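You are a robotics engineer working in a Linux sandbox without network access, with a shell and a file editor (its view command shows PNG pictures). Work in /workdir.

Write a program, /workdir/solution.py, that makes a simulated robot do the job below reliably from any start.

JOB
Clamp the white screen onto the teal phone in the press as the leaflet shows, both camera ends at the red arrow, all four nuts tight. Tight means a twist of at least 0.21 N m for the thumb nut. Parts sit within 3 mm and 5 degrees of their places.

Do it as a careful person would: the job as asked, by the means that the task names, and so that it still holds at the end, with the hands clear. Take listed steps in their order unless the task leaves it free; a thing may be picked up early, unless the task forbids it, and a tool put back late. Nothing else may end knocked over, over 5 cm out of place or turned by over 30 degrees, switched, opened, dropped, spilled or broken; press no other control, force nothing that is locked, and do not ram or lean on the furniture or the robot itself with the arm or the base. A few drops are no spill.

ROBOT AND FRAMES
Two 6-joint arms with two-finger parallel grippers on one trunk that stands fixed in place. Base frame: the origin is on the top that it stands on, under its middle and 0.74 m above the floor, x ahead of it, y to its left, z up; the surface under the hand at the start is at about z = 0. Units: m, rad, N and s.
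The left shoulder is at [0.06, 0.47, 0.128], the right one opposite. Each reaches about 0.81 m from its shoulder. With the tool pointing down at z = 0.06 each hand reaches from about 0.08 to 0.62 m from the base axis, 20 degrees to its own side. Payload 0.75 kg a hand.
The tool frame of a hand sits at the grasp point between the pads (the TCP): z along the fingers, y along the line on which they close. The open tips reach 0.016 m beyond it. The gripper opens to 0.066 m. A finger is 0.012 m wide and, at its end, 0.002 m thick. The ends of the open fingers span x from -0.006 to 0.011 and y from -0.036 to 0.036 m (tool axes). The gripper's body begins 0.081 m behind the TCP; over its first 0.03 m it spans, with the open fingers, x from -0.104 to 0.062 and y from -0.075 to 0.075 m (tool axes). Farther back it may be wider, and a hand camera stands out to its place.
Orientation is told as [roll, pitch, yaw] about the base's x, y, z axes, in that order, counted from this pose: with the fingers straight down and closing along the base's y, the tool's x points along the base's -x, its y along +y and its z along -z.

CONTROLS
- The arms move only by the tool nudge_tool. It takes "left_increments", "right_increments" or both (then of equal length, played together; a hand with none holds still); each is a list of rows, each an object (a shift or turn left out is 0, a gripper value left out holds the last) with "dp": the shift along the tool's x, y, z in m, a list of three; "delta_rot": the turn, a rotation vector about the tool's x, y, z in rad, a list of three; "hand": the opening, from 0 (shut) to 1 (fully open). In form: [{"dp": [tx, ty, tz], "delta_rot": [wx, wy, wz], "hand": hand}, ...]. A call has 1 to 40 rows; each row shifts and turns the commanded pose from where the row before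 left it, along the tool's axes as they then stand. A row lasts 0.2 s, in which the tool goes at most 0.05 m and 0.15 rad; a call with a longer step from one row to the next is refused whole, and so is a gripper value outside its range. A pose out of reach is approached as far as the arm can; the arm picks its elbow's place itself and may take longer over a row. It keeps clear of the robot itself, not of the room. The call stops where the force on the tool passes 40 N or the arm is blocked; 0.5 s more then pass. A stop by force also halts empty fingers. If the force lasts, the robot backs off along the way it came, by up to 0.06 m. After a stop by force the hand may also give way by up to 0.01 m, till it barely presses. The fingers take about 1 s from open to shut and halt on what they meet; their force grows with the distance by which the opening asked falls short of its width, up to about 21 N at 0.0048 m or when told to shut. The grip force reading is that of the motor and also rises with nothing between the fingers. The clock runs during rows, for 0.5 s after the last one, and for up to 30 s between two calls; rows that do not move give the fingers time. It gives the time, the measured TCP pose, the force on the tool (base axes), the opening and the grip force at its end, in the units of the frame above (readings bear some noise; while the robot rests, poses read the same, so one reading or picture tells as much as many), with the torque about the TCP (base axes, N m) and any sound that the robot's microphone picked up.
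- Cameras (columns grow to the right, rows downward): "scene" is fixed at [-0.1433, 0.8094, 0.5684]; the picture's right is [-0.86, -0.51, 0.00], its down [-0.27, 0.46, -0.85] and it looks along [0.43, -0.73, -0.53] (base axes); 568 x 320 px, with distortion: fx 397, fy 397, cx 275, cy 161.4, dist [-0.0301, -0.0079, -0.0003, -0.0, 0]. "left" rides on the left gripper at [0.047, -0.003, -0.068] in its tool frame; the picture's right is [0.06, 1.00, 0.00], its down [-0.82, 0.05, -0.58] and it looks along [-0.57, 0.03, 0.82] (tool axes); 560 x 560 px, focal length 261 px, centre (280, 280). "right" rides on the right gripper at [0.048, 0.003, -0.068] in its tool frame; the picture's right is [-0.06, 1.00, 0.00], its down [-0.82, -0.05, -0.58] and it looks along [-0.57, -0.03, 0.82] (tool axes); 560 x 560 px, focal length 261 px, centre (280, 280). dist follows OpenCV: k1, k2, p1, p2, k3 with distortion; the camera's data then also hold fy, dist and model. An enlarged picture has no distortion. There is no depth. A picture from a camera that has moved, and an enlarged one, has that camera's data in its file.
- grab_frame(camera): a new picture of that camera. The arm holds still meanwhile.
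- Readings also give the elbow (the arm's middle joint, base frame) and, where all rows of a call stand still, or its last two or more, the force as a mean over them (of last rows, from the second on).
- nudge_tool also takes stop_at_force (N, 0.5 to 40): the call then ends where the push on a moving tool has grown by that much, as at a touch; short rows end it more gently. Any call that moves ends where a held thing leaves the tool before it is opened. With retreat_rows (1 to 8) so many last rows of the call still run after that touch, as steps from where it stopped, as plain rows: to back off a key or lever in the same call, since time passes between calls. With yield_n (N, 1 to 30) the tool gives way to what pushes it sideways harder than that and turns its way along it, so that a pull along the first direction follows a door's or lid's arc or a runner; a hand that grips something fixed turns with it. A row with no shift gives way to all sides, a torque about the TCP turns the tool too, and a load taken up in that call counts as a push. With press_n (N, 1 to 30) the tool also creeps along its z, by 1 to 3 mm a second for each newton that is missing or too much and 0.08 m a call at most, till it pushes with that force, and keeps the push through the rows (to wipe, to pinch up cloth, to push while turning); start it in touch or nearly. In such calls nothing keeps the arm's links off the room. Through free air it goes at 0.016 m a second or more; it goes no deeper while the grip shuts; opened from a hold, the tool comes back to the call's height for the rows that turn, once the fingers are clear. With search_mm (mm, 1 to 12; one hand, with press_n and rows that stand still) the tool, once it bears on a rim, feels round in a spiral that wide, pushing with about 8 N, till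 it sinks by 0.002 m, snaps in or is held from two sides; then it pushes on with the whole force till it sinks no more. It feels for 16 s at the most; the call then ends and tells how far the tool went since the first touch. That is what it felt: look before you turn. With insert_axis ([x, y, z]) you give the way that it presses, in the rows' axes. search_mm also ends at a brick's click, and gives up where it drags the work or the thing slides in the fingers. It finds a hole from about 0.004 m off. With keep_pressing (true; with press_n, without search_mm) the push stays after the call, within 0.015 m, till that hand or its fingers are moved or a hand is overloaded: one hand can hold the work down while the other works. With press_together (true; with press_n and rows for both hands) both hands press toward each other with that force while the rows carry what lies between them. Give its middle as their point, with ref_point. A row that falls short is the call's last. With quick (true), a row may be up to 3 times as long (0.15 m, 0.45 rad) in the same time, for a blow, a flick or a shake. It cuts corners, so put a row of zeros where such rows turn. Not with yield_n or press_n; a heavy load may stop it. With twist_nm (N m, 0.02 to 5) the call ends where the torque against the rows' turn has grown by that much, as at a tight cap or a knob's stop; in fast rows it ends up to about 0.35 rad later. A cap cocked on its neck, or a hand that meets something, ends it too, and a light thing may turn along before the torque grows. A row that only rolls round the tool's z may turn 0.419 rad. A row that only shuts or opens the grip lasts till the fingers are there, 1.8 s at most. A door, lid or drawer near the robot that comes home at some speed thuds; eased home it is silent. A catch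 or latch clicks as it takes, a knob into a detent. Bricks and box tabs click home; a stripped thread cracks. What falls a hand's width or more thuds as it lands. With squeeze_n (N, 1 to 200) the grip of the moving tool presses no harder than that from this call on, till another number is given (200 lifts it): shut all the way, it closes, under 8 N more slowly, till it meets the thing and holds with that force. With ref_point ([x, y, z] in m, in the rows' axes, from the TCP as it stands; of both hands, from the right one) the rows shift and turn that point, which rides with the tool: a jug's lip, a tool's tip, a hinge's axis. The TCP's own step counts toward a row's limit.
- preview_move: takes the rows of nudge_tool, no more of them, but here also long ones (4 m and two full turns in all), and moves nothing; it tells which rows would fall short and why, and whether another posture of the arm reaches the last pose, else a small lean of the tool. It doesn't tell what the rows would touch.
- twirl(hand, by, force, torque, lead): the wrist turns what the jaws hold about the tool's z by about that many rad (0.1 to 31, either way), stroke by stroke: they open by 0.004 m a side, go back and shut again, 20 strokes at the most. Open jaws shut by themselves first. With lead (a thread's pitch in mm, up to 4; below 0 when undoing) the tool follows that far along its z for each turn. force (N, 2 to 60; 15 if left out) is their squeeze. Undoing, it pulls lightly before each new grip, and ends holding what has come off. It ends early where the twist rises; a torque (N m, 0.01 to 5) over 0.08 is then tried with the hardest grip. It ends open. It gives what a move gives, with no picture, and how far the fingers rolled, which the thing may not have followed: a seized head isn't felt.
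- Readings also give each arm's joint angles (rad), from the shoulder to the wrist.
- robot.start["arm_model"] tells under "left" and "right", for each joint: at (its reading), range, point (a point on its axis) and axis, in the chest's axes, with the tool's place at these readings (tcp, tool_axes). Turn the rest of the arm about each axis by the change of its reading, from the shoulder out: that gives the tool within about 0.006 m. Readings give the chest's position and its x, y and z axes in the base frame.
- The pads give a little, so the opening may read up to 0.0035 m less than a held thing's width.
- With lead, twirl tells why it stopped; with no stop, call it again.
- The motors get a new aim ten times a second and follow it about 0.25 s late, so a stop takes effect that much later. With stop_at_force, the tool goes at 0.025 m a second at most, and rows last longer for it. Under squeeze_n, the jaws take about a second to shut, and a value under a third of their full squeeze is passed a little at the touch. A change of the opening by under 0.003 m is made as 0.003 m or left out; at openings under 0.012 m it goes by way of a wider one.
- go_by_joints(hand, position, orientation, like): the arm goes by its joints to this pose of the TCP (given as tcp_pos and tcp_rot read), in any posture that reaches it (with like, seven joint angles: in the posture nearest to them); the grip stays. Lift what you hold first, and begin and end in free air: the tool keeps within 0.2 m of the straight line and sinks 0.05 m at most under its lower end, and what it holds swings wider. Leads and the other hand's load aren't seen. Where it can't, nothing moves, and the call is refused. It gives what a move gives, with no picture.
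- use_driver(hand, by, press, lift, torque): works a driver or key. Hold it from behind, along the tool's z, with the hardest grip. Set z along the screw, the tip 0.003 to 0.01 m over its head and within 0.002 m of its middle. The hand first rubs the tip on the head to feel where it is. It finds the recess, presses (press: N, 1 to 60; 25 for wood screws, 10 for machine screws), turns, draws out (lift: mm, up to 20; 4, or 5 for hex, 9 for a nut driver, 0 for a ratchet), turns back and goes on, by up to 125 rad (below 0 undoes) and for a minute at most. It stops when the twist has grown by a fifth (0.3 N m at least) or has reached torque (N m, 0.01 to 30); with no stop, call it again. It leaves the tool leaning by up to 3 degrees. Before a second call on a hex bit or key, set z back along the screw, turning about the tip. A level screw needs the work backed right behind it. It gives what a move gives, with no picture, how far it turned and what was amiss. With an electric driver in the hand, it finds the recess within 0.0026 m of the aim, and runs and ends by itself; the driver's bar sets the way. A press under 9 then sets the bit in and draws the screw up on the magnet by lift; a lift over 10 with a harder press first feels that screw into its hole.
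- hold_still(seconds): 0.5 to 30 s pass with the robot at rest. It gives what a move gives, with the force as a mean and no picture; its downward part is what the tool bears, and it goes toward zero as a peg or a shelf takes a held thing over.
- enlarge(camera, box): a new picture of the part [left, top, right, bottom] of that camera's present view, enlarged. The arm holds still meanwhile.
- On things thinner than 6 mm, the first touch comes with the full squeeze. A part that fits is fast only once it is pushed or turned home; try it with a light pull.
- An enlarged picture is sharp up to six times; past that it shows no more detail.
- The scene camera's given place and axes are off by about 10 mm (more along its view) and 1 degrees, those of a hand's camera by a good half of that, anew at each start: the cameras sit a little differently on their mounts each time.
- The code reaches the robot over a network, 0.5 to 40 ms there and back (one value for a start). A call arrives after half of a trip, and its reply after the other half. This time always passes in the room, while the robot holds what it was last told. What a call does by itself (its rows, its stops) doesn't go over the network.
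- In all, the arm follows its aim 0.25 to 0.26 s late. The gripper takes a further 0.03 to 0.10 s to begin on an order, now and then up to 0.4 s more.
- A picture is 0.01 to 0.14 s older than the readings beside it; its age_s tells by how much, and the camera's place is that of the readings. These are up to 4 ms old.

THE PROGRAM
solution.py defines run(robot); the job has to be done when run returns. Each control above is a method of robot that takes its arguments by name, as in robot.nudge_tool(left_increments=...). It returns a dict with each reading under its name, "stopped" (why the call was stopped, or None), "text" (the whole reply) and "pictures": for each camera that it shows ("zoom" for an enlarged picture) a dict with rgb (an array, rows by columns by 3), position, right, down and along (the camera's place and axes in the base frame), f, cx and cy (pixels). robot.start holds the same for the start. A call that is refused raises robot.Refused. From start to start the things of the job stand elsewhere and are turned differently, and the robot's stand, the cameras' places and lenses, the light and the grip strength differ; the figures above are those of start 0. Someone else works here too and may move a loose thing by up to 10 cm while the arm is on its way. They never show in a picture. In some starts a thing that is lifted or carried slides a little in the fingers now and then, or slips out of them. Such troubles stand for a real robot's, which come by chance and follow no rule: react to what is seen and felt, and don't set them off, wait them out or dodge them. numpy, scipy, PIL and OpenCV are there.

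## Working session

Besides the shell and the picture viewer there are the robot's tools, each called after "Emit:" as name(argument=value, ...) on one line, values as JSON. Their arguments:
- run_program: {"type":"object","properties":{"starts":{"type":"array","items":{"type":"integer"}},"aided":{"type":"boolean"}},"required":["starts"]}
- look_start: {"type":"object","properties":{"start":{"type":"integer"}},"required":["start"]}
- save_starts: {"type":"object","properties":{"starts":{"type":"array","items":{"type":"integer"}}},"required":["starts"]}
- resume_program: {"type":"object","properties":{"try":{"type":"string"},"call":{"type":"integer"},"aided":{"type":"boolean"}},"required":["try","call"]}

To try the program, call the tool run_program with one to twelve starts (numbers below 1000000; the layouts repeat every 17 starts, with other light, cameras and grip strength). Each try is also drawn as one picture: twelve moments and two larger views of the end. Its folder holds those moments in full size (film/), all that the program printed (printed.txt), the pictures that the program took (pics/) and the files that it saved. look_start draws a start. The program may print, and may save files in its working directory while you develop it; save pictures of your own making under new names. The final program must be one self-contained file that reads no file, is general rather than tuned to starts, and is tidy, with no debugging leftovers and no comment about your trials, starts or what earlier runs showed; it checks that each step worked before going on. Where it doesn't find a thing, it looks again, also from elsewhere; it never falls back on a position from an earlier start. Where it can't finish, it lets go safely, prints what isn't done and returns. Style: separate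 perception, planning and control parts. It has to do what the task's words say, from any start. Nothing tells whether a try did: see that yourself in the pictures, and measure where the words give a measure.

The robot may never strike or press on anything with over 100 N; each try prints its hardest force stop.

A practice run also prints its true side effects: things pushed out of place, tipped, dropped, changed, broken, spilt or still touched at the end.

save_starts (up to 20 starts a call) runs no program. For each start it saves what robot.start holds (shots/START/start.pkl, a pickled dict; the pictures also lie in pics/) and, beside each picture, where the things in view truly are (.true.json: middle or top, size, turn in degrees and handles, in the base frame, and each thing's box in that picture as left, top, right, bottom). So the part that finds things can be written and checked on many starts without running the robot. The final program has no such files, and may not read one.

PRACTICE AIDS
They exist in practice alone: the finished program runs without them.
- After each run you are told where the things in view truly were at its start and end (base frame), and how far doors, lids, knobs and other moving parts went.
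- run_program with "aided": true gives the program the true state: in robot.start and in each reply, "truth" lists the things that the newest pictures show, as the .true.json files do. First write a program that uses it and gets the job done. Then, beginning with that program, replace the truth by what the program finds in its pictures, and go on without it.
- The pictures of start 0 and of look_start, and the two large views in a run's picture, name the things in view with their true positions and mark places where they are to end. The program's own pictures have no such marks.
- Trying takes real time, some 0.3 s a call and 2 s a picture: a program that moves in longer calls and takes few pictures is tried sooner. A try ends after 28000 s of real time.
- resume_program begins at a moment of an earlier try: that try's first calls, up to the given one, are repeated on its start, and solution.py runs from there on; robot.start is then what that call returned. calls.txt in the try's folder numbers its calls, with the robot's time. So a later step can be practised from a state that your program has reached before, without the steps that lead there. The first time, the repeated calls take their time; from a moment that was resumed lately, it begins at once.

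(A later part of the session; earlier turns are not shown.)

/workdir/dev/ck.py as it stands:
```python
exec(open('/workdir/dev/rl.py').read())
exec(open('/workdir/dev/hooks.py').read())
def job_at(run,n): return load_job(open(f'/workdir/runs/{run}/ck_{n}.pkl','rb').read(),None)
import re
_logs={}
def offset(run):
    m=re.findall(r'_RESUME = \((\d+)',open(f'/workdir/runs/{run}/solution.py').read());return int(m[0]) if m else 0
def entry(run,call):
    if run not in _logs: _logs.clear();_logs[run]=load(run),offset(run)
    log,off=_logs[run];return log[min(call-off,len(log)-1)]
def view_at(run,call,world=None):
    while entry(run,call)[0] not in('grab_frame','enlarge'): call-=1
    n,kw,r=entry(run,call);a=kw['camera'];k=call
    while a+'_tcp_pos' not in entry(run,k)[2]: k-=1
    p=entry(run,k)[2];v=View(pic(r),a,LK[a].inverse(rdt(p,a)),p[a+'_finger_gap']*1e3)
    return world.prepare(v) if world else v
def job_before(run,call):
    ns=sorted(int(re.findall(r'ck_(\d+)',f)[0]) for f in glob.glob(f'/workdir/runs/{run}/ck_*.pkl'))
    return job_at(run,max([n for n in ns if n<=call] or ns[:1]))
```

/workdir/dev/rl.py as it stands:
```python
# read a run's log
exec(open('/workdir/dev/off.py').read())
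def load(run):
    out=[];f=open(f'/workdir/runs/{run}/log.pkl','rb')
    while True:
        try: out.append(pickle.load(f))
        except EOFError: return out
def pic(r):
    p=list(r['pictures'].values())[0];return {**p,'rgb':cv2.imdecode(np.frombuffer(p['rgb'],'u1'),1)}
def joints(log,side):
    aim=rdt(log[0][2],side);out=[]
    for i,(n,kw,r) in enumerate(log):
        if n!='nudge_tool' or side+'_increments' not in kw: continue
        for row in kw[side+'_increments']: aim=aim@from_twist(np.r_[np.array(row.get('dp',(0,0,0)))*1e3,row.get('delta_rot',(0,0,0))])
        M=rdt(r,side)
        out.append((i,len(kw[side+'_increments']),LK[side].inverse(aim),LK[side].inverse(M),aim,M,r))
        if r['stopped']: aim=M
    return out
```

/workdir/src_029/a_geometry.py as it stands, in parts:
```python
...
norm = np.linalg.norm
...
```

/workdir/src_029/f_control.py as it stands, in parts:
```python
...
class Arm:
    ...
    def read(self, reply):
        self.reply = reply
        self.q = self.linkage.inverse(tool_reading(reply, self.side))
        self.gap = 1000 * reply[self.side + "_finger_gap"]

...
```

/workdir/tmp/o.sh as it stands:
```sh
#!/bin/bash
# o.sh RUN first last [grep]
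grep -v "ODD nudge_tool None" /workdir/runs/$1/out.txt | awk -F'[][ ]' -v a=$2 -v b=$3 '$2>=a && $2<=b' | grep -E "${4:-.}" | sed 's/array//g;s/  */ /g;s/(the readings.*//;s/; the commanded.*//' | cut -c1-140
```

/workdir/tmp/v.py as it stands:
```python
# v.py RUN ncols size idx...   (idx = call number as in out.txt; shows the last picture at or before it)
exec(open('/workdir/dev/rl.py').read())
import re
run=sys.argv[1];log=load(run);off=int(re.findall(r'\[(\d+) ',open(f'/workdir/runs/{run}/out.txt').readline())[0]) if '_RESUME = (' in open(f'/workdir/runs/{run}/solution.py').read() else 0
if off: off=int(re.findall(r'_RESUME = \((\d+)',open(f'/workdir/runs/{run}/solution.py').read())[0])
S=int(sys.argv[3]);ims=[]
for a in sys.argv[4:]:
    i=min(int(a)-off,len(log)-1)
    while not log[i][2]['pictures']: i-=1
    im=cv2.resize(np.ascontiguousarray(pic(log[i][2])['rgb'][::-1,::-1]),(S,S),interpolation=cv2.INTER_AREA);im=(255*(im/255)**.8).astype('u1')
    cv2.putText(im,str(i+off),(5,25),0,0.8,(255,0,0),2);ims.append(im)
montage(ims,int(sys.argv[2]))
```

```bash
cd /workdir && tmp/o.sh 030_start15 395 640
```

```text
[400 620s] take sleeve at [207.97 94.53 0.88] err [ 2.19 -0.61 0.99 0.13 -0.04 0.34]
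[404 624s] hold [-0.28 -0.07 -0.49 -0.01 0.17 0. ] gap 16.7 
[405 626s] arrived [-0.19 -0.68 -0.33 -0.1 0.27 0.01] bend 1.52
[407 626s] hold [ 0.08 -0. -0.07 0.03 0.1 0. ] gap 16.7 
[409 627s] press [ 0.33 0.63 0.37 0.02 -0.14 0.26]
[412 629s] press [ 0.3 0.47 0.65 -0.03 -0.18 0.25]
[414 630s] hold [-0.01 -0.02 0.01 0.02 -0.03 -0. ] gap 16.7 
[414 630s] ready [ 0.35 0.79 48.66 -0.13 0.18 -0.11] [ 3.67 -0.1 26.58]
[417 634s] above [ 0.77 -0.58 42.85 -0.26 -0.08 0.42]
[418 636s] try [ 0.79 -0.17 30.16 0.05 -0.06 -0.13]
[418 636s] in [ 0.79 -0.17 30.16 0.05 -0.06 -0.13]
[419 638s] down [ 1.35 -0.39 0.54 0.08 -0.25 0.32]
[424 643s] RESULT sleeve sup 0.95 col 1.00 seen 0.79 [ 0.46 0.39 2.85 -0.34 0.12 -0. ]
[424 643s] checkpoint
[424 643s] PLAN sleeve right cost 0.00 tilt 0 seat [256.64 -27.52]
[434 662s] take sleeve at [207.62 -62.67 0.86] err [-0.54 -1.47 -0.46 -0.45 0.13 0.29]
[438 666s] hold [-0.67 -0.01 -0.85 -0.02 -0.04 -0. ] gap 15.7 
[439 668s] arrived [ 0.98 -0.76 -1.68 0. 0.23 -0.06] bend 1.1
[441 668s] hold [ 0.08 0.02 -0.09 -0.07 0.07 -0. ] gap 15.7 
[443 669s] press [ 0.74 -0.13 0.39 -0.02 -0.07 -0.23]
[446 671s] press [ 0.39 -0.05 0.15 0.01 0.06 -0.18]
[448 672s] hold [ 0.01 -0.01 -0.04 0.03 -0.03 0. ] gap 15.7 
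[448 672s] ready [-1.39 -1.04 45.43 -0.05 0.1 0.3 ] [-0.03 0.01 24.7 ]
[449 673s] above [-0.26 0.34 41.65 -0.27 0.19 0.12]
[450 675s] try [ 0.09 0.09 28.48 -0.17 -0.07 -0.31]
[450 675s] in [ 0.09 0.09 28.48 -0.17 -0.07 -0.31]
[451 677s] down [-0.4 0.18 0.85 -0.29 0.19 -0.05]
[456 682s] RESULT sleeve sup 0.97 col 1.00 seen 0.81 [-0.75 -0.23 1.2 0.19 0.03 -0. ]
[456 682s] checkpoint
[456 682s] PLAN sleeve right cost 0.01 tilt 0 seat [347.51 -42.85]
[465 694s] take sleeve at [ 287.45 -197.47 1.06] err [-1.14 -0.15 2.12 0.1 0.07 0.02]
[469 698s] hold [-0.24 0.01 -0.24 -0.25 -0.1 0. ] gap 16.1 
[470 701s] arrived [-1.55 -1.08 -3.58 -0.23 0.18 0.07] bend 0.91
[472 702s] hold [ 0.04 -0.01 -0.09 0.02 -0.02 0. ] gap 16.1 
[474 702s] press [-0.22 0.3 0.22 0.03 -0.03 -0.09]
[477 704s] press [ 0.16 0.04 -0.08 -0.02 -0.04 -0.06]
[479 705s] hold [ 0.01 0.02 0.03 0.02 0.05 -0. ] gap 16.0 
[479 705s] ready [ 0.19 0.35 48.79 -0.17 0.06 -0.18] [ 1.43 0.03 27.94]
[480 706s] above [-0.27 0.88 43.18 -0.06 -0.08 0.18]
[481 708s] try [ 0.22 0.26 28.26 -0.03 0.13 0.2 ]
[481 708s] in [ 0.22 0.26 28.26 -0.03 0.13 0.2 ]
[482 710s] down [ 0.23 -0.01 0.85 -0.3 0.01 -0.17]
[487 715s] RESULT sleeve sup 0.97 col 1.00 seen 0.79 [ 0.32 -0.55 1.59 0.35 0.14 0. ]
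[487 715s] checkpoint
[487 715s] PLAN sleeve left cost 1.42 tilt 24 seat [377.03 127.07]
[497 735s] take sleeve at [ 117.07 -127.12 1.13] err [ 0.3 0.82 -6.87 0.18 0.1 0.04]
[501 739s] hold [-1.61 -0.07 -0.9 0.18 0. -0.08] gap 15.7 
[502 743s] arrived [-4.42 -0.35 -2.49 -0.71 1.06 -0.31] bend 1.5
[504 743s] hold [ 1.42 0.01 2.38 0. 0.04 -0. ] gap 15.7 SLID
[506 744s] press [ 0.03 -0.54 0.17 0.06 -0.2 0.06]
[509 746s] press [-0.01 -0.26 0.54 0.02 -0.13 -0.02]
[511 747s] hold [-0.02 -0.01 0.05 -0.01 -0.02 0. ] gap 15.7 
[511 747s] ready [ 1.46 -0.35 50.48 -0.27 -0.18 0.44] [ 5.39 -0.06 21.76]
[512 749s] above [-0.04 0.22 42.54 0.02 0.18 0.09]
[513 751s] try [-0.73 -0.12 29.08 0.06 0.23 0.08]
[513 751s] in [-0.73 -0.12 29.08 0.06 0.23 0.08]
[514 753s] down [ 0.48 -0.27 0.23 -0.12 -0.01 0.04]
[519 758s] RESULT sleeve sup 0.94 col 1.00 seen 0.83 [ 0.65 1.24 2.35 -0.69 0.36 -0. ]
[519 758s] checkpoint
[519 758s] PLAN pressure plate right cost 0.81 tilt 18 seat [316.44 49.4 ]
[523 768s] press [-0.01 0.02 0.11 0. 0.03 0.01]
[532 780s] take pressure plate at [ 448.89 -280.51 0.99] err [-0.27 -1.01 -1.29 0.23 0.06 -0.05]
[534 785s] ODD nudge_tool stopped in row 10 (right hand): the held thing left the tool
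[534 785s] TROUBLE stopped in row 10 (right hand): the held thing left the tool
[540 791s] PLAN pressure plate right cost 1.82 tilt 18 seat [316.68 49.87]
[543 798s] press [ 0.02 -0. 0.11 0.02 -0.04 -0.01]
[551 814s] take pressure plate at [ 452.4 -280.81 0.57] err [ 0.34 1.02 -1.57 -0.1 0.15 -0.02]
[555 819s] hold [-0.18 0.05 -0.5 -0.03 0.1 -0.01] gap 19.7 
[557 829s] arrived [ -2.11 -0.82 -30.47 -2.88 0.39 0.33] bend 0.87
[559 829s] hold [-1.05 0.02 0.36 -0.02 -3.34 0.14] gap 19.7 
[559 829s] ready [-2.23 -1.54 17.41 0.42 -0.11 0.21] [ 7.14 0.07 30.76]
[562 833s] above [-0.74 0.9 28.35 0.41 -0.21 0.38]
[563 836s] try [ 1.19 0.17 16.39 0.58 -0.13 -0.36]
[564 854s] ODD nudge_tool stopped in row 3 (right hand): it sank and bears again, or is held from two sides
[564 854s] in [ 1.11 0.09 2.32 1.19 -0.35 -0.45]
[565 855s] down [ 1.12 0.42 2.33 0.06 -0.18 -0.15]
[571 861s] RESULT pressure plate sup 0.96 col 1.00 seen 0.92 [ 1.77 1.21 2.4 2. -0.43 0.02]
[574 866s] RESULT pressure plate sup 0.94 col 1.00 seen 0.71 [ 0.28 1.2 2.36 1.92 -0.25 -0.16]
[575 871s] PUSH [286.33 119.2 53.51] 4.51
[578 880s] ODD nudge_tool stopped in row 9 (left hand): the force on the tool passed its limit at 47 N 
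[578 880s] TROUBLE stopped in row 9 (left hand): the force on the tool passed its limit at 47 N 
[581 884s] PLAN thumb nut right cost 0.02 tilt 0 seat [256.6 -26.94]
[590 900s] take thumb nut at [ 385.69 -119. 0.31] err [-1.01 1.8 -2.87 -0.2 0.2 -0.4 ]
[594 904s] hold [-0.37 -0.01 -0.91 0.36 0.15 -8.1 ] gap 25.1 
[595 911s] arrived [-1.01 -1.17 -2.75 -0.48 -0.75 0.41] bend 1.21
[597 912s] hold [ 0.01 0. -0.01 -0.01 0.05 -0.02] gap 25.1 
[599 913s] press [ 0.06 -0.2 0.02 -0.01 -0.16 0.02]
[601 914s] stud [-0.57 -0.53 0.53 0.01 0.16 -0.02]
[601 914s] ready [-12.59 -8.2 22.29 -0.36 -0.72 0.53] [ 1.31 -0.01 15.84]
[605 919s] above [-0.48 0.67 9.63 -0.29 0.02 0.13]
[606 921s] down [-0.52 0.03 6.33 0.18 -0.15 0.27]
[610 926s] hold [-0.03 -0.04 -0.61 0.16 0.26 0.93] gap 24.9 
[610 926s] started 6.01 [(([261., -29., 62.]), -63.0, 0, [0.055, 0.07])]
[616 933s] nut z 54.93 [ 0.78 -1.67 -5.21] [(([261., -29., 62.]), -63.0, 0, [0.055, 0.07])]
[620 936s] nut z 54.88 [-0.32 -0.77 -1.34] [(([261., -29., 62.]), -63.0, 0, [0.055, 0.07])]
[627 950s] nut z 53.67 [-0.65 -0.73 -0.92] [(([261., -29., 61.]), -17.0, 0, [0.054, 0.069])]
[634 964s] nut z 53.02 [ 0.1 -0.8 -0.48] [(([261., -29., 60.]), 73.0, 0, [0.053, 0.068])]
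```

```bash
cd /workdir && tmp/o.sh 030_start15 0 530 "RESULT|PUSH|down"; python - <<'E'
exec(open('/workdir/dev/ck.py').read())
run='030_start15'
for c in (390,519,523,571,574,599,1200):
    k=c
    while not entry(run,k)[2].get('truth'): k-=1
    print(c,k,[(t['name'][:12],np.round(np.array(t['centre'])*1e3,1).tolist(),t['yaw'],t['tilt'],t['foot_top_z']) for t in entry(run,k)[2]['truth'] if norm(np.array(t['centre'][:2])-(.321,.048))<.11])
E
python tmp/v.py 030_start15 3 500 390 519 523 571 574 599
```

```text
[94 174s] down [-0.15 0.06 0.28 0.02 0.08 0.11]
[99 179s] RESULT corner block sup 0.96 col 0.89 seen 0.92 [-0.09 0.12 0.61 0.07 -0.11 0.03]
[127 226s] down [ 0.45 -0.24 0.54 0.07 0.15 -0. ]
[132 231s] RESULT corner block sup 0.95 col 1.00 seen 0.92 [-0.16 -0.12 2.08 0.11 0.58 0.01]
[159 272s] down [ 0.22 -0.26 0.4 0.54 0.29 -0.05]
[164 277s] RESULT corner block sup 0.96 col 1.00 seen 1.00 [ 0.21 -0.2 0.8 -0.2 -0.17 -0.45]
[236 424s] down [ 0.12 0.26 1.07 -0.31 -0.18 -0.15]
[241 428s] RESULT corner block sup 0.96 col 0.89 seen 0.92 [ 0.09 0.09 1.13 -0.25 0.24 0.14]
[265 457s] down [-0.07 0.24 7.11 -0.01 -0.01 0.16]
[270 461s] RESULT silicone pad sup 1.00 col 1.00 seen 0.87 [ 0.36 0.62 0.69 -0.08 0.13 -0.11]
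[297 498s] down [-0.19 -0.85 8.79 -0.11 0.14 -0.15]
[302 503s] RESULT phone sup 0.83 col 1.00 seen 0.91 [-0.16 -0.74 -1.37 -1.23 0.56 -0.22]
[328 536s] down [ 0.81 0.55 6.35 0.26 0.07 -0.32]
[333 541s] RESULT bezel sup 0.94 col 1.00 seen 0.95 [-0.36 -0.4 -0.3 -0.51 0.02 -0.19]
[358 573s] down [ 1.28 -0.29 5.08 -0.18 -0.27 -0.16]
[363 578s] RESULT screen sup 0.92 col 1.00 seen 0.99 [-0.46 0.03 -0.29 -0.1 0.01 -0.04]
[387 602s] down [ 1. -0.91 7.83 -0.2 0. 0.14]
[392 607s] RESULT cushion sup 1.00 col 1.00 seen 1.00 [ 0.67 -1.07 0.75 -0.62 0.35 0.26]
[419 638s] down [ 1.35 -0.39 0.54 0.08 -0.25 0.32]
[424 643s] RESULT sleeve sup 0.95 col 1.00 seen 0.79 [ 0.46 0.39 2.85 -0.34 0.12 -0. ]
[451 677s] down [-0.4 0.18 0.85 -0.29 0.19 -0.05]
[456 682s] RESULT sleeve sup 0.97 col 1.00 seen 0.81 [-0.75 -0.23 1.2 0.19 0.03 -0. ]
[482 710s] down [ 0.23 -0.01 0.85 -0.3 0.01 -0.17]
[487 715s] RESULT sleeve sup 0.97 col 1.00 seen 0.79 [ 0.32 -0.55 1.59 0.35 0.14 0. ]
[514 753s] down [ 0.48 -0.27 0.23 -0.12 -0.01 0.04]
[519 758s] RESULT sleeve sup 0.94 col 1.00 seen 0.83 [ 0.65 1.24 2.35 -0.69 0.36 -0. ]
390 390 [('press base', [321.0, 48.0, 28.0], 80.0, 0, [0.0, 0.056]), ('silicone pad', [322.0, 48.0, 20.0], -100.0, 0, [0.018, 0.022]), ('teal phone b', [321.0, 47.0, 25.0], 80.0, 0, [0.022, 0.029]), ('screen bezel', [321.0, 48.0, 29.0], -100.0, 0, [0.028, 0.03]), ('white touch ', [321.0, 48.0, 31.0], 80.0, 0, [0.03, 0.033]), ('yellow cushi', [322.0, 47.0, 36.0], -100.0, 1, [0.032, 0.04]), ('corner block', [356.0, 101.0, 24.0], -10.0, 0, [0.012, 0.036]), ('corner block', [336.0, -14.0, 24.0], -100.0, 0, [0.012, 0.036]), ('corner block', [306.0, 110.0, 24.0], 80.0, 0, [0.012, 0.036]), ('corner block', [286.0, -5.0, 24.0], 170.0, 0, [0.012, 0.036])]
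519 519 [('press base', [321.0, 48.0, 28.0], 80.0, 0, [0.0, 0.056]), ('silicone pad', [322.0, 48.0, 20.0], -100.0, 0, [0.018, 0.022]), ('teal phone b', [321.0, 48.0, 25.0], 80.0, 0, [0.022, 0.029]), ('screen bezel', [321.0, 48.0, 29.0], -100.0, 0, [0.028, 0.03]), ('white touch ', [321.0, 48.0, 31.0], 80.0, 0, [0.03, 0.033]), ('yellow cushi', [322.0, 47.0, 36.0], -100.0, 1, [0.032, 0.04]), ('corner block', [356.0, 101.0, 24.0], -10.0, 0, [0.012, 0.036]), ('spacer sleev', [260.0, -29.0, 29.0], -152.0, 0, [0.018, 0.039]), ('corner block', [336.0, -14.0, 24.0], -100.0, 0, [0.012, 0.036]), ('spacer sleev', [382.0, 125.0, 29.0], 148.0, 0, [0.018, 0.039]), ('corner block', [306.0, 110.0, 24.0], 80.0, 0, [0.012, 0.036]), ('spacer sleev', [290.0, 141.0, 29.0], 59.0, 0, [0.018, 0.039]), ('corner block', [286.0, -5.0, 24.0], 170.0, 0, [0.012, 0.036]), ('spacer sleev', [352.0, -45.0, 29.0], -32.0, 0, [0.018, 0.039])]
523 523 [('press base', [321.0, 48.0, 28.0], 80.0, 0, [0.0, 0.056]), ('silicone pad', [322.0, 48.0, 20.0], -100.0, 0, [0.018, 0.022]), ('teal phone b', [321.0, 48.0, 25.0], 80.0, 0, [0.022, 0.029]), ('screen bezel', [321.0, 48.0, 29.0], -100.0, 0, [0.028, 0.03]), ('white touch ', [321.0, 48.0, 31.0], 80.0, 0, [0.03, 0.033]), ('yellow cushi', [322.0, 47.0, 36.0], -100.0, 1, [0.032, 0.04]), ('corner block', [356.0, 101.0, 24.0], -10.0, 0, [0.012, 0.036]), ('spacer sleev', [260.0, -29.0, 29.0], -152.0, 0, [0.018, 0.039]), ('corner block', [336.0, -14.0, 24.0], -100.0, 0, [0.012, 0.036]), ('spacer sleev', [382.0, 125.0, 29.0], 148.0, 0, [0.018, 0.039]), ('corner block', [306.0, 110.0, 24.0], 80.0, 0, [0.012, 0.036]), ('spacer sleev', [290.0, 141.0, 29.0], 59.0, 0, [0.018, 0.039]), ('corner block', [286.0, -5.0, 24.0], 170.0, 0, [0.012, 0.036]), ('spacer sleev', [352.0, -45.0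, 29.0], -32.0, 0, [0.018, 0.039])]
571 571 [('press base', [321.0, 48.0, 28.0], 80.0, 0, [0.0, 0.056]), ('silicone pad', [322.0, 48.0, 20.0], -100.0, 0, [0.018, 0.022]), ('teal phone b', [321.0, 48.0, 25.0], 80.0, 0, [0.022, 0.029]), ('screen bezel', [321.0, 48.0, 29.0], -100.0, 0, [0.028, 0.03]), ('white touch ', [321.0, 48.0, 31.0], 80.0, 0, [0.03, 0.033]), ('yellow cushi', [322.0, 47.0, 36.0], -100.0, 1, [0.032, 0.04]), ('corner block', [357.0, 101.0, 24.0], -10.0, 0, [0.012, 0.036]), ('spacer sleev', [261.0, -28.0, 29.0], -152.0, 0, [0.018, 0.039]), ('corner block', [336.0, -14.0, 24.0], -100.0, 0, [0.012, 0.036]), ('spacer sleev', [382.0, 125.0, 29.0], 148.0, 0, [0.018, 0.039]), ('corner block', [306.0, 110.0, 24.0], 80.0, 0, [0.012, 0.036]), ('spacer sleev', [290.0, 141.0, 29.0], 59.0, 0, [0.018, 0.039]), ('corner block', [286.0, -5.0, 24.0], 170.0, 0, [0.012, 0.036]), ('spacer sleev', [352.0, -45.0, 29.0], -32.0, 0, [0.018, 0.039]), ('pressure pla', [322.0, 48.0, 62.0], -100.0, 2, [0.039, 0.084])]
574 574 [('press base', [321.0, 48.0, 28.0], 80.0, 0, [0.0, 0.056]), ('silicone pad', [322.0, 48.0, 20.0], -100.0, 0, [0.018, 0.022]), ('teal phone b', [321.0, 48.0, 25.0], 80.0, 0, [0.022, 0.029]), ('screen bezel', [321.0, 48.0, 29.0], -100.0, 0, [0.028, 0.03]), ('white touch ', [321.0, 48.0, 31.0], 80.0, 0, [0.03, 0.033]), ('yellow cushi', [322.0, 47.0, 36.0], -100.0, 1, [0.032, 0.04]), ('corner block', [357.0, 101.0, 24.0], -10.0, 0, [0.012, 0.036]), ('spacer sleev', [261.0, -28.0, 29.0], -152.0, 0, [0.018, 0.039]), ('corner block', [336.0, -14.0, 24.0], -100.0, 0, [0.012, 0.036]), ('spacer sleev', [382.0, 125.0, 29.0], 148.0, 0, [0.018, 0.039]), ('corner block', [306.0, 110.0, 24.0], 80.0, 0, [0.012, 0.036]), ('spacer sleev', [290.0, 141.0, 29.0], 59.0, 0, [0.018, 0.039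]), ('corner block', [286.0, -5.0, 24.0], 170.0, 0, [0.012, 0.036]), ('spacer sleev', [352.0, -45.0, 29.0], -32.0, 0, [0.018, 0.039]), ('pressure pla', [322.0, 48.0, 62.0], -100.0, 2, [0.039, 0.084])]
599 599 [('press base', [321.0, 48.0, 28.0], 80.0, 0, [0.0, 0.056]), ('silicone pad', [322.0, 48.0, 20.0], -100.0, 0, [0.018, 0.022]), ('teal phone b', [321.0, 48.0, 25.0], 80.0, 0, [0.022, 0.029]), ('screen bezel', [321.0, 48.0, 29.0], -100.0, 0, [0.028, 0.03]), ('white touch ', [321.0, 48.0, 31.0], 80.0, 0, [0.03, 0.033]), ('yellow cushi', [322.0, 47.0, 36.0], -100.0, 1, [0.032, 0.04]), ('corner block', [357.0, 101.0, 24.0], -10.0, 0, [0.012, 0.036]), ('spacer sleev', [261.0, -28.0, 29.0], -152.0, 1, [0.018, 0.039]), ('corner block', [336.0, -14.0, 24.0], -100.0, 0, [0.012, 0.036]), ('spacer sleev', [382.0, 125.0, 29.0], 148.0, 0, [0.018, 0.039]), ('corner block', [306.0, 110.0, 24.0], 80.0, 0, [0.012, 0.036]), ('spacer sleev', [290.0, 141.0, 29.0], 59.0, 0, [0.018, 0.039]), ('corner block', [286.0, -5.0, 24.0], 170.0, 0, [0.012, 0.036]), ('spacer sleev', [352.0, -45.0, 29.0], -32.0, 1, [0.018, 0.039]), ('pressure pla', [322.0, 48.0, 62.0], -100.0, 2, [0.039, 0.084])]
1200 1200 [('press base', [322.0, 47.0, 28.0], 79.0, 0, [0.0, 0.056]), ('silicone pad', [322.0, 48.0, 20.0], -101.0, 0, [0.018, 0.022]), ('teal phone b', [322.0, 47.0, 25.0], 79.0, 0, [0.022, 0.029]), ('screen bezel', [321.0, 47.0, 29.0], -101.0, 0, [0.028, 0.03]), ('white touch ', [321.0, 47.0, 31.0], 79.0, 0, [0.03, 0.033]), ('yellow cushi', [322.0, 47.0, 36.0], -101.0, 0, [0.033, 0.039]), ('corner block', [358.0, 100.0, 24.0], -11.0, 0, [0.012, 0.036]), ('spacer sleev', [260.0, -28.0, 29.0], -154.0, 1, [0.018, 0.039]), ('corner block', [335.0, -15.0, 24.0], -101.0, 0, [0.012, 0.036]), ('spacer sleev', [384.0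, 123.0, 29.0], 147.0, 0, [0.018, 0.039]), ('corner block', [308.0, 110.0, 24.0], 79.0, 0, [0.012, 0.036]), ('spacer sleev', [293.0, 141.0, 29.0], 58.0, 0, [0.018, 0.039]), ('corner block', [285.0, -5.0, 24.0], 169.0, 0, [0.012, 0.036]), ('spacer sleev', [351.0, -46.0, 29.0], -33.0, 1, [0.018, 0.039]), ('pressure pla', [323.0, 47.0, 62.0], -101.0, 2, [0.039, 0.084]), ('thumb nut', [260.0, -28.0, 57.0], -171.0, 0, [0.049, 0.064])]
```

View /workdir/tmp/a.png

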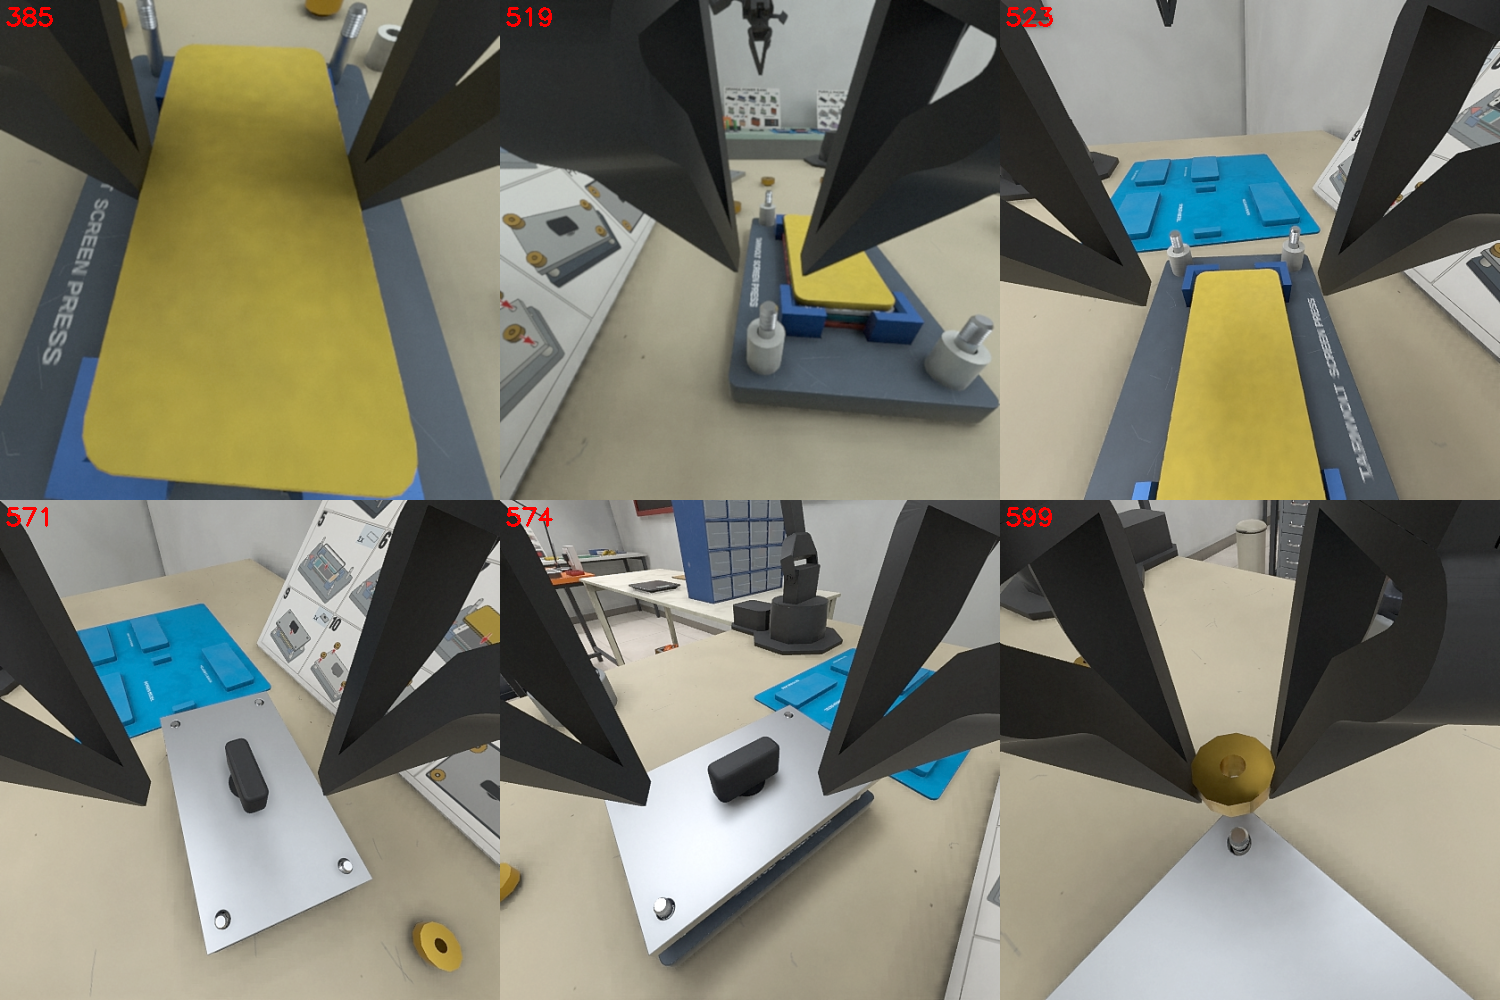

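```bash
cd /workdir && for r in 029_start1 029_start2 029_start6 029_start8 030_start11 030_start13 030_start14 030_start16; do echo == $r; tmp/o.sh $r 0 9999 | sed -n '/take pressure/,/PLAN thumb/p' | grep -vE "hold|checkp|PLAN|take"; done
```

```text
== 029_start1
[577 793s] arrived [ 1.34 1.81 -3.68 -0.39 -0.84 -0.18] bend 1.06
[579 794s] ready [ 1.36 1.9 44.3 -0.25 -0.84 -0.19] [ 3.02 0.06 30.85]
[583 799s] above [-0.52 -0.06 19.15 -0.21 0.19 0.12]
[584 801s] try [-0.51 -0.66 6.85 -0.2 0.2 -0.07]
[584 801s] in [-0.51 -0.66 6.85 -0.2 0.2 -0.07]
[585 802s] down [ 0.04 -0.06 0.84 0.02 0.11 -0.1 ]
[591 809s] RESULT pressure plate sup 0.96 col 1.00 seen 0.84 [ 0.49 -0.6 -0.5 0.2 -0.06 0.08]
== 029_start2
[522 721s] arrived [-0.43 2.49 -2.5 -0.78 -0.41 0.09] bend 0.92
[524 722s] ready [-0.41 2.56 45.72 -0.38 -0.43 0.23] [ 8.7 0.1 31.72]
[526 725s] above [-0.72 -0.25 16.9 -0.25 0.13 0.14]
[527 726s] try [-0.74 0.14 3.45 -0.33 0.23 0.31]
[527 726s] in [-0.74 0.14 3.45 -0.33 0.23 0.31]
[528 727s] down [ 0.63 0.8 0.45 0.37 0.09 -0.01]
[534 734s] RESULT pressure plate sup 0.88 col 1.00 seen 0.76 [ 1.48 0.36 -0.15 -0.03 -0.47 0.07]
== 029_start6
[484 664s] arrived [ 1.06 0.39 -4.23 -0.93 -0.8 0.12] bend 0.96
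[486 664s] ready [ 1.04 0.26 43.35 -0.67 -0.74 -0. ] [ 7.15 0. 29.41]
[488 667s] above [ 0.87 -0.05 19.86 -0.14 0.08 -0.17]
[489 669s] try [ 0.23 -0.64 4.32 -0.36 0.41 -0.47]
[489 669s] in [ 0.23 -0.64 4.32 -0.36 0.41 -0.47]
[490 670s] down [ 0.82 0.05 0.04 -0.14 0.12 -0.13]
[496 677s] RESULT pressure plate sup 0.93 col 1.00 seen 0.76 [ 1.05 0.11 -0.48 0.17 -0.22 -0.16]
== 029_start8
[536 721s] arrived [ 0.6 -1.07 -7.21 -0.73 -0.73 -0.34] bend 0.86
[538 722s] ready [ 1.04 -0.52 40.27 -0.94 -0.63 -0.49] [16.03 0. 28.43]
[540 724s] above [ 0.05 0.57 20.71 -0.26 -0.01 0.37]
[541 726s] try [ 1.55 5.46 17.85 1.15 -0.58 0. ]
[542 733s] ODD nudge_tool stopped in row 3 (right hand): it sank and bears again, or is held from two sides
[542 733s] in [ 0.43 -0.59 -0.09 1.42 -1. -0.35]
[542 733s] down [ 0.43 -0.59 -0.09 1.42 -1. -0.35]
[548 741s] RESULT pressure plate sup 0.87 col 1.00 seen 0.77 [ 1.22 0.73 -0.31 -0.08 -0.42 -0.06]
== 030_start11
[521 729s] arrived [-0.93 0.86 -4.44 -0.63 -0.72 -0.19] bend 0.87
[523 730s] ready [-0.53 1.34 43.68 -0.58 -0.71 -0.15] [ 4.99 0.04 30.99]
[527 735s] above [ 0.57 -0.89 17.18 -0.08 -0.18 -0.15]
[528 737s] try [-1.36 -1.12 6.18 -0.51 0.44 0.05]
[528 737s] in [-1.36 -1.12 6.18 -0.51 0.44 0.05]
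[529 738s] down [-0.01 0.81 0.2 -0.09 0.17 0.04]
[535 745s] RESULT pressure plate sup 0.92 col 1.00 seen 0.77 [ 0.81 0.91 -0.52 0.19 -0.16 -0.13]
== 030_start13
[560 800s] arrived [-0.87 0.72 -5.71 -0.64 -0.14 0.07] bend 0.82
[562 800s] ready [-0.67 -0.66 42.39 -0.22 -0.32 0.05] [10.28 0.24 29.98]
[564 803s] above [-0.48 0.36 17.53 -0.33 0.06 0.11]
[565 804s] try [ 0.1 -0.8 1.74 -0.1 -0.09 0.26]
[565 804s] in [ 0.1 -0.8 1.74 -0.1 -0.09 0.26]
[566 805s] down [ 0.67 0.32 0.5 0.42 -0.1 -0.17]
[572 813s] RESULT pressure plate sup 0.93 col 1.00 seen 0.79 [ 1.11 1.62 0.17 0.35 -0.23 -0.02]
== 030_start14
[536 748s] arrived [ 0.81 1.86 0.33 -0.4 -0.45 -0.24] bend 0.99
[538 749s] ready [ 0.8 1.94 48.46 -0.11 -0.43 -0.22] [ 3.44 0.02 32.25]
[542 754s] above [ 0.04 0.16 22.09 -0.13 -0.33 -0.02]
[543 756s] try [-0.51 -1.59 5.13 -0.1 0.12 0.16]
[543 756s] in [-0.51 -1.59 5.13 -0.1 0.12 0.16]
[544 757s] down [ 0.5 -1.5 2.74 0.23 -0.11 0.15]
[550 764s] RESULT pressure plate sup 0.80 col 1.00 seen 0.84 [ 0.12 -1.98 2.55 -0.13 2.57 0.18]
[553 770s] RESULT pressure plate sup 0.83 col 1.00 seen 0.80 [-0.82 -1.89 3.01 0.11 2.57 0.11]
[553 770s] PUSH [286.95 -11.73 54.43] 5.43
[556 779s] pushed [-0.04 1.12 -4.95 0.61 -0.26 0.04]
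[561 785s] RESULT pressure plate sup 0.84 col 1.00 seen 0.80 [ 1.07 -1.14 -0.48 0.23 -0.34 -0.08]
== 030_start16
[577 825s] arrived [ 0.73 0.38 -4.64 -0.59 -0.16 -0.04] bend 0.88
[579 826s] ready [ 0.73 0.42 43.43 -0.41 -0.12 -0.26] [ 7.78 -0.18 31.45]
[581 828s] above [ 0.24 0.73 19.02 -0.22 0.12 0.19]
[582 830s] try [ 1.09 -0.5 7.11 -0.48 0.02 -0.03]
[582 830s] in [ 1.09 -0.5 7.11 -0.48 0.02 -0.03]
[583 831s] down [ 1.43 0.19 0.36 -0.08 -0.29 -0.14]
[589 839s] RESULT pressure plate sup 0.97 col 1.00 seen 0.80 [ 1.31 -0.07 -0.51 0.01 -0.35 0.29]
```

```bash
cd /workdir && tmp/o.sh 030_start13 690 760; echo ...; tmp/o.sh 030_start13 925 965; echo; tmp/o.sh 030_start16 1120 1260 "TWIST|twist"| cut -c1-60
```

```text
[690 961s] twist 0.06 idle 0 q6 0.281 gap 27.0 [(([ 331., -117., 8.]), -94.0, 0, [0.0, 0.015])]
[691 962s] twist 0.05 idle 0 q6 0.411 gap 27.0 [(([ 331., -117., 8.]), -94.0, 0, [0.0, 0.015])]
[692 963s] twist 0.03 idle 0 q6 0.541 gap 27.0 [(([ 331., -117., 8.]), -94.0, 0, [0.0, 0.015])]
[693 964s] twist 0.04 idle 0 q6 0.672 gap 27.0 [(([ 331., -117., 8.]), -94.0, 0, [0.0, 0.015])]
[694 965s] twist 0.12 idle 0 q6 0.791 gap 27.0 [(([ 331., -117., 8.]), -94.0, 0, [0.0, 0.015])]
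[695 966s] twist 0.15 idle 0 q6 0.921 gap 26.8 [(([ 331., -117., 8.]), -94.0, 0, [0.0, 0.015])]
[696 967s] twist -0.00 idle 0 q6 1.065 gap 25.7 [(([ 331., -117., 8.]), -94.0, 0, [0.0, 0.015])]
[697 968s] twist 0.18 idle 0 q6 1.182 gap 25.2 [(([ 331., -117., 8.]), -94.0, 0, [0.0, 0.015])]
[698 969s] twist 0.28 idle 0 q6 1.297 gap 25.2 [(([ 331., -117., 8.]), -94.0, 0, [0.0, 0.015])]
[699 970s] twist 0.37 idle 0 q6 1.337 gap 25.2 [(([ 331., -117., 8.]), -94.0, 0, [0.0, 0.015])]
[700 970s] twist 0.34 idle 0 q6 1.363 gap 25.2 [(([ 331., -117., 8.]), -94.0, 0, [0.0, 0.015])]
[701 972s] twist 0.39 idle 0 q6 1.399 gap 25.2 [(([ 331., -117., 8.]), -94.0, 0, [0.0, 0.015])]
[702 972s] twist 0.34 idle 0 q6 1.439 gap 25.2 [(([ 331., -117., 8.]), -94.0, 0, [0.0, 0.015])]
[703 973s] twist 0.35 idle 0 q6 1.471 gap 25.5 [(([ 331., -117., 8.]), -94.0, 0, [0.0, 0.015])]
[704 974s] twist 0.35 idle 0 q6 1.501 gap 25.5 [(([ 331., -117., 8.]), -94.0, 0, [0.0, 0.015])]
[705 975s] twist 0.33 idle 0 q6 1.549 gap 25.5 [(([ 331., -117., 8.]), -94.0, 0, [0.0, 0.015])]
[706 976s] twist 0.39 idle 0 q6 1.581 gap 25.7 [(([ 331., -117., 8.]), -94.0, 0, [0.0, 0.015])]
[707 977s] twist 0.12 idle 0 q6 1.630 gap 25.2 [(([ 331., -117., 8.]), -94.0, 0, [0.0, 0.015])]
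[708 978s] twist 0.32 idle 0 q6 1.668 gap 25.2 [(([ 331., -117., 8.]), -94.0, 0, [0.0, 0.015])]
[709 979s] twist 0.25 idle 0 q6 1.708 gap 25.0 [(([ 331., -117., 8.]), -94.0, 0, [0.0, 0.015])]
[710 980s] twist 0.14 idle 0 q6 1.752 gap 24.2 [(([ 331., -117., 8.]), -94.0, 0, [0.0, 0.015])]
[711 981s] twist 0.13 idle 0 q6 1.800 gap 23.7 [(([ 331., -117., 8.]), -94.0, 0, [0.0, 0.015])]
[712 982s] twist 0.23 idle 0 q6 1.879 gap 23.1 [(([ 331., -117., 8.]), -94.0, 0, [0.0, 0.015])]
[713 983s] twist 0.26 idle 0 q6 1.910 gap 22.9 [(([ 331., -117., 8.]), -94.0, 0, [0.0, 0.015])]
[714 984s] twist 0.28 idle 0 q6 1.943 gap 22.9 [(([ 331., -117., 8.]), -94.0, 0, [0.0, 0.015])]
[715 985s] twist 0.27 idle 0 q6 1.979 gap 22.1 [(([ 331., -117., 8.]), -94.0, 0, [0.0, 0.015])]
[716 986s] twist 0.42 idle 0 q6 2.001 gap 22.1 [(([ 331., -117., 8.]), -94.0, 0, [0.0, 0.015])]
[717 986s] TROUBLE the nut has slipped from the fingers
[718 988s] ODD nudge_tool stopped in row 2 (right hand): the held thing left the tool
[727 1003s] nut z 48.78 [ 0.5 0.37 -3.8 ] [(([ 331., -117., 8.]), -94.0, 0, [0.0, 0.015])]
[731 1007s] nut z 48.94 [-0.99 0.58 -3.58] [(([ 331., -117., 8.]), -94.0, 0, [0.0, 0.015])]
[735 1010s] nut z 48.75 [-0.02 -0.27 -3.86] [(([ 331., -117., 8.]), -94.0, 0, [0.0, 0.015])]
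[739 1013s] nut z 48.74 [-1.63 -1.08 -3.62] [(([ 331., -117., 8.]), -94.0, 0, [0.0, 0.015])]
[744 1019s] twist 0.22 idle 0 q6 -0.578 gap 27.0 [(([ 331., -117., 8.]), -94.0, 0, [0.0, 0.015])]
[745 1020s] twist 0.22 idle 0 q6 -0.545 gap 26.8 [(([ 331., -117., 8.]), -94.0, 0, [0.0, 0.015])]
[746 1021s] twist 0.12 idle 0 q6 -0.500 gap 26.8 [(([ 331., -117., 8.]), -94.0, 0, [0.0, 0.015])]
[747 1022s] twist 0.06 idle 0 q6 -0.449 gap 26.8 [(([ 331., -117., 8.]), -94.0, 0, [0.0, 0.015])]
[748 1023s] twist 0.09 idle 0 q6 -0.378 gap 26.8 [(([ 331., -117., 8.]), -94.0, 0, [0.0, 0.015])]
[749 1024s] twist 0.14 idle 0 q6 -0.261 gap 26.8 [(([ 331., -117., 8.]), -94.0, 0, [0.0, 0.015])]
[750 1025s] twist 0.05 idle 0 q6 -0.119 gap 26.5 [(([ 331., -117., 8.]), -94.0, 0, [0.0, 0.015])]
[751 1026s] twist 0.08 idle 0 q6 0.009 gap 25.2 [(([ 331., -117., 8.]), -94.0, 0, [0.0, 0.015])]
[752 1026s] twist 0.10 idle 0 q6 0.135 gap 25.2 [(([ 331., -117., 8.]), -94.0, 0, [0.0, 0.015])]
[753 1028s] twist 0.17 idle 0 q6 0.262 gap 25.2 [(([ 331., -117., 8.]), -94.0, 0, [0.0, 0.015])]
[754 1028s] twist 0.20 idle 0 q6 0.396 gap 25.2 [(([ 331., -117., 8.]), -94.0, 0, [0.0, 0.015])]
[755 1029s] twist 0.19 idle 0 q6 0.430 gap 25.2 [(([ 331., -117., 8.]), -94.0, 0, [0.0, 0.015])]
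[756 1030s] twist 0.10 idle 0 q6 0.462 gap 25.2 [(([ 331., -117., 8.]), -94.0, 0, [0.0, 0.015])]
[757 1031s] TWIST 0.22
...
[925 1234s] twist 0.16 idle 0 q6 0.961 gap 27.0 [(([ 331., -117., 8.]), -94.0, 0, [0.0, 0.015])]
[926 1235s] twist 0.22 idle 0 q6 1.015 gap 26.8 [(([ 331., -117., 8.]), -94.0, 0, [0.0, 0.015])]
[927 1236s] twist 0.17 idle 0 q6 1.049 gap 26.8 [(([ 331., -117., 8.]), -94.0, 0, [0.0, 0.015])]
[928 1236s] twist -0.00 idle 0 q6 1.115 gap 26.5 [(([ 331., -117., 8.]), -94.0, 0, [0.0, 0.015])]
[929 1238s] twist 0.00 idle 0 q6 1.199 gap 25.7 [(([ 331., -117., 8.]), -94.0, 0, [0.0, 0.015])]
[930 1238s] twist 0.16 idle 0 q6 1.300 gap 25.2 [(([ 331., -117., 8.]), -94.0, 0, [0.0, 0.015])]
[931 1239s] twist 0.38 idle 0 q6 1.422 gap 25.2 [(([ 331., -117., 8.]), -94.0, 0, [0.0, 0.015])]
[932 1240s] twist 0.38 idle 0 q6 1.455 gap 25.2 [(([ 331., -117., 8.]), -94.0, 0, [0.0, 0.015])]
[933 1241s] twist 0.37 idle 0 q6 1.494 gap 25.2 [(([ 331., -117., 8.]), -94.0, 0, [0.0, 0.015])]
[934 1242s] twist 0.37 idle 0 q6 1.526 gap 25.2 [(([ 331., -117., 8.]), -94.0, 0, [0.0, 0.015])]
[935 1243s] twist 0.34 idle 0 q6 1.565 gap 25.5 [(([ 331., -117., 8.]), -94.0, 0, [0.0, 0.015])]
[936 1244s] twist 0.36 idle 0 q6 1.597 gap 25.5 [(([ 331., -117., 8.]), -94.0, 0, [0.0, 0.015])]
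[937 1245s] twist 0.31 idle 0 q6 1.635 gap 25.5 [(([ 331., -117., 8.]), -94.0, 0, [0.0, 0.015])]
[938 1246s] twist 0.34 idle 0 q6 1.670 gap 25.5 [(([ 331., -117., 8.]), -94.0, 0, [0.0, 0.015])]
[939 1247s] twist 0.10 idle 0 q6 1.721 gap 25.2 [(([ 331., -117., 8.]), -94.0, 0, [0.0, 0.015])]
[940 1248s] twist 0.27 idle 0 q6 1.757 gap 25.2 [(([ 331., -117., 8.]), -94.0, 0, [0.0, 0.015])]
[941 1249s] twist 0.02 idle 0 q6 1.812 gap 23.7 [(([ 331., -117., 8.]), -94.0, 0, [0.0, 0.015])]
[942 1250s] twist 0.09 idle 0 q6 1.856 gap 23.1 [(([ 331., -117., 8.]), -94.0, 0, [0.0, 0.015])]
[943 1251s] twist 0.09 idle 0 q6 1.937 gap 22.4 [(([ 331., -117., 8.]), -94.0, 0, [0.0, 0.015])]
[944 1252s] TROUBLE the nut has slipped from the fingers
[956 1270s] nut z 48.89 [1.15 0.77 2.63] [(([ 331., -117., 8.]), -94.0, 0, [0.0, 0.015])]
[960 1273s] nut z 48.82 [ 0.04 -1.2 -1.76] [(([ 331., -117., 8.]), -94.0, 0, [0.0, 0.015])]
[963 1276s] twist 0.02 idle 0 q6 -0.997 gap 25.5 [(([ 331., -117., 8.]), -94.0, 0, [0.0, 0.015])]
[964 1277s] twist 0.15 idle 0 q6 -0.944 gap 25.2 [(([ 331., -117., 8.]), -94.0, 0, [0.0, 0.015])]
[965 1278s] twist 0.37 idle 0 q6 -0.866 gap 25.2 [(([ 331., -117., 8.]), -94.0, 0, [0.0, 0.015])]

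[1136 1550s] twist 0.15 idle 0 q6 -0.517 gap 27.0 [(([264., 
[1137 1551s] twist 0.10 idle 0 q6 -0.456 gap 27.0 [(([264., 
[1138 1552s] twist 0.07 idle 0 q6 -0.360 gap 26.7 [(([264., 
[1139 1553s] twist -0.07 idle 0 q6 -0.225 gap 25.7 [(([264.,
[1140 1554s] twist 0.41 idle 0 q6 -0.122 gap 25.4 [(([264., 
[1141 1554s] twist 0.46 idle 0 q6 -0.097 gap 25.4 [(([264., 
[1142 1556s] TWIST 0.43
[1164 1584s] twist 0.28 idle 0 q6 -0.843 gap 26.2 [(([264., 
[1165 1585s] twist 0.26 idle 0 q6 -0.813 gap 26.5 [(([264., 
[1166 1586s] twist 0.26 idle 0 q6 -0.772 gap 26.7 [(([264., 
[1167 1586s] twist 0.28 idle 0 q6 -0.741 gap 26.7 [(([264., 
[1168 1587s] twist 0.25 idle 0 q6 -0.704 gap 27.0 [(([264., 
[1169 1588s] TWIST 0.27
[1176 1594s] twist 0.30 idle 0 q6 -0.837 gap 26.2 [(([264., 
[1177 1595s] twist 0.35 idle 0 q6 -0.804 gap 26.5 [(([264., 
[1178 1596s] twist 0.28 idle 0 q6 -0.761 gap 26.7 [(([264., 
[1179 1597s] twist 0.29 idle 0 q6 -0.729 gap 26.7 [(([264., 
[1180 1598s] twist 0.29 idle 0 q6 -0.699 gap 27.0 [(([264., 
[1181 1599s] TWIST 0.32
[1213 1637s] twist -0.05 idle 0 q6 -0.681 gap 25.9 [(([264.,
[1214 1638s] twist -0.03 idle 0 q6 -0.623 gap 25.4 [(([264.,
[1215 1639s] twist 0.37 idle 0 q6 -0.558 gap 25.4 [(([264., 
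[1216 1640s] twist 0.43 idle 0 q6 -0.524 gap 25.4 [(([264., 
[1217 1640s] twist 0.37 idle 0 q6 -0.487 gap 25.4 [(([264., 
[1218 1642s] twist 0.38 idle 0 q6 -0.457 gap 25.9 [(([264., 
[1219 1642s] twist 0.38 idle 0 q6 -0.420 gap 25.9 [(([264., 
[1220 1643s] twist 0.26 idle 0 q6 -0.375 gap 26.2 [(([264., 
[1221 1644s] TWIST 0.4
[1247 1675s] twist 0.32 idle 0 q6 -0.850 gap 26.2 [(([264., 
[1248 1676s] twist 0.32 idle 0 q6 -0.822 gap 26.5 [(([264., 
[1249 1677s] twist 0.25 idle 0 q6 -0.774 gap 26.7 [(([264., 
[1250 1678s] twist 0.20 idle 0 q6 -0.746 gap 26.7 [(([264., 
[1251 1679s] twist 0.21 idle 0 q6 -0.709 gap 27.0 [(([264., 
[1252 1680s] TWIST 0.32
```

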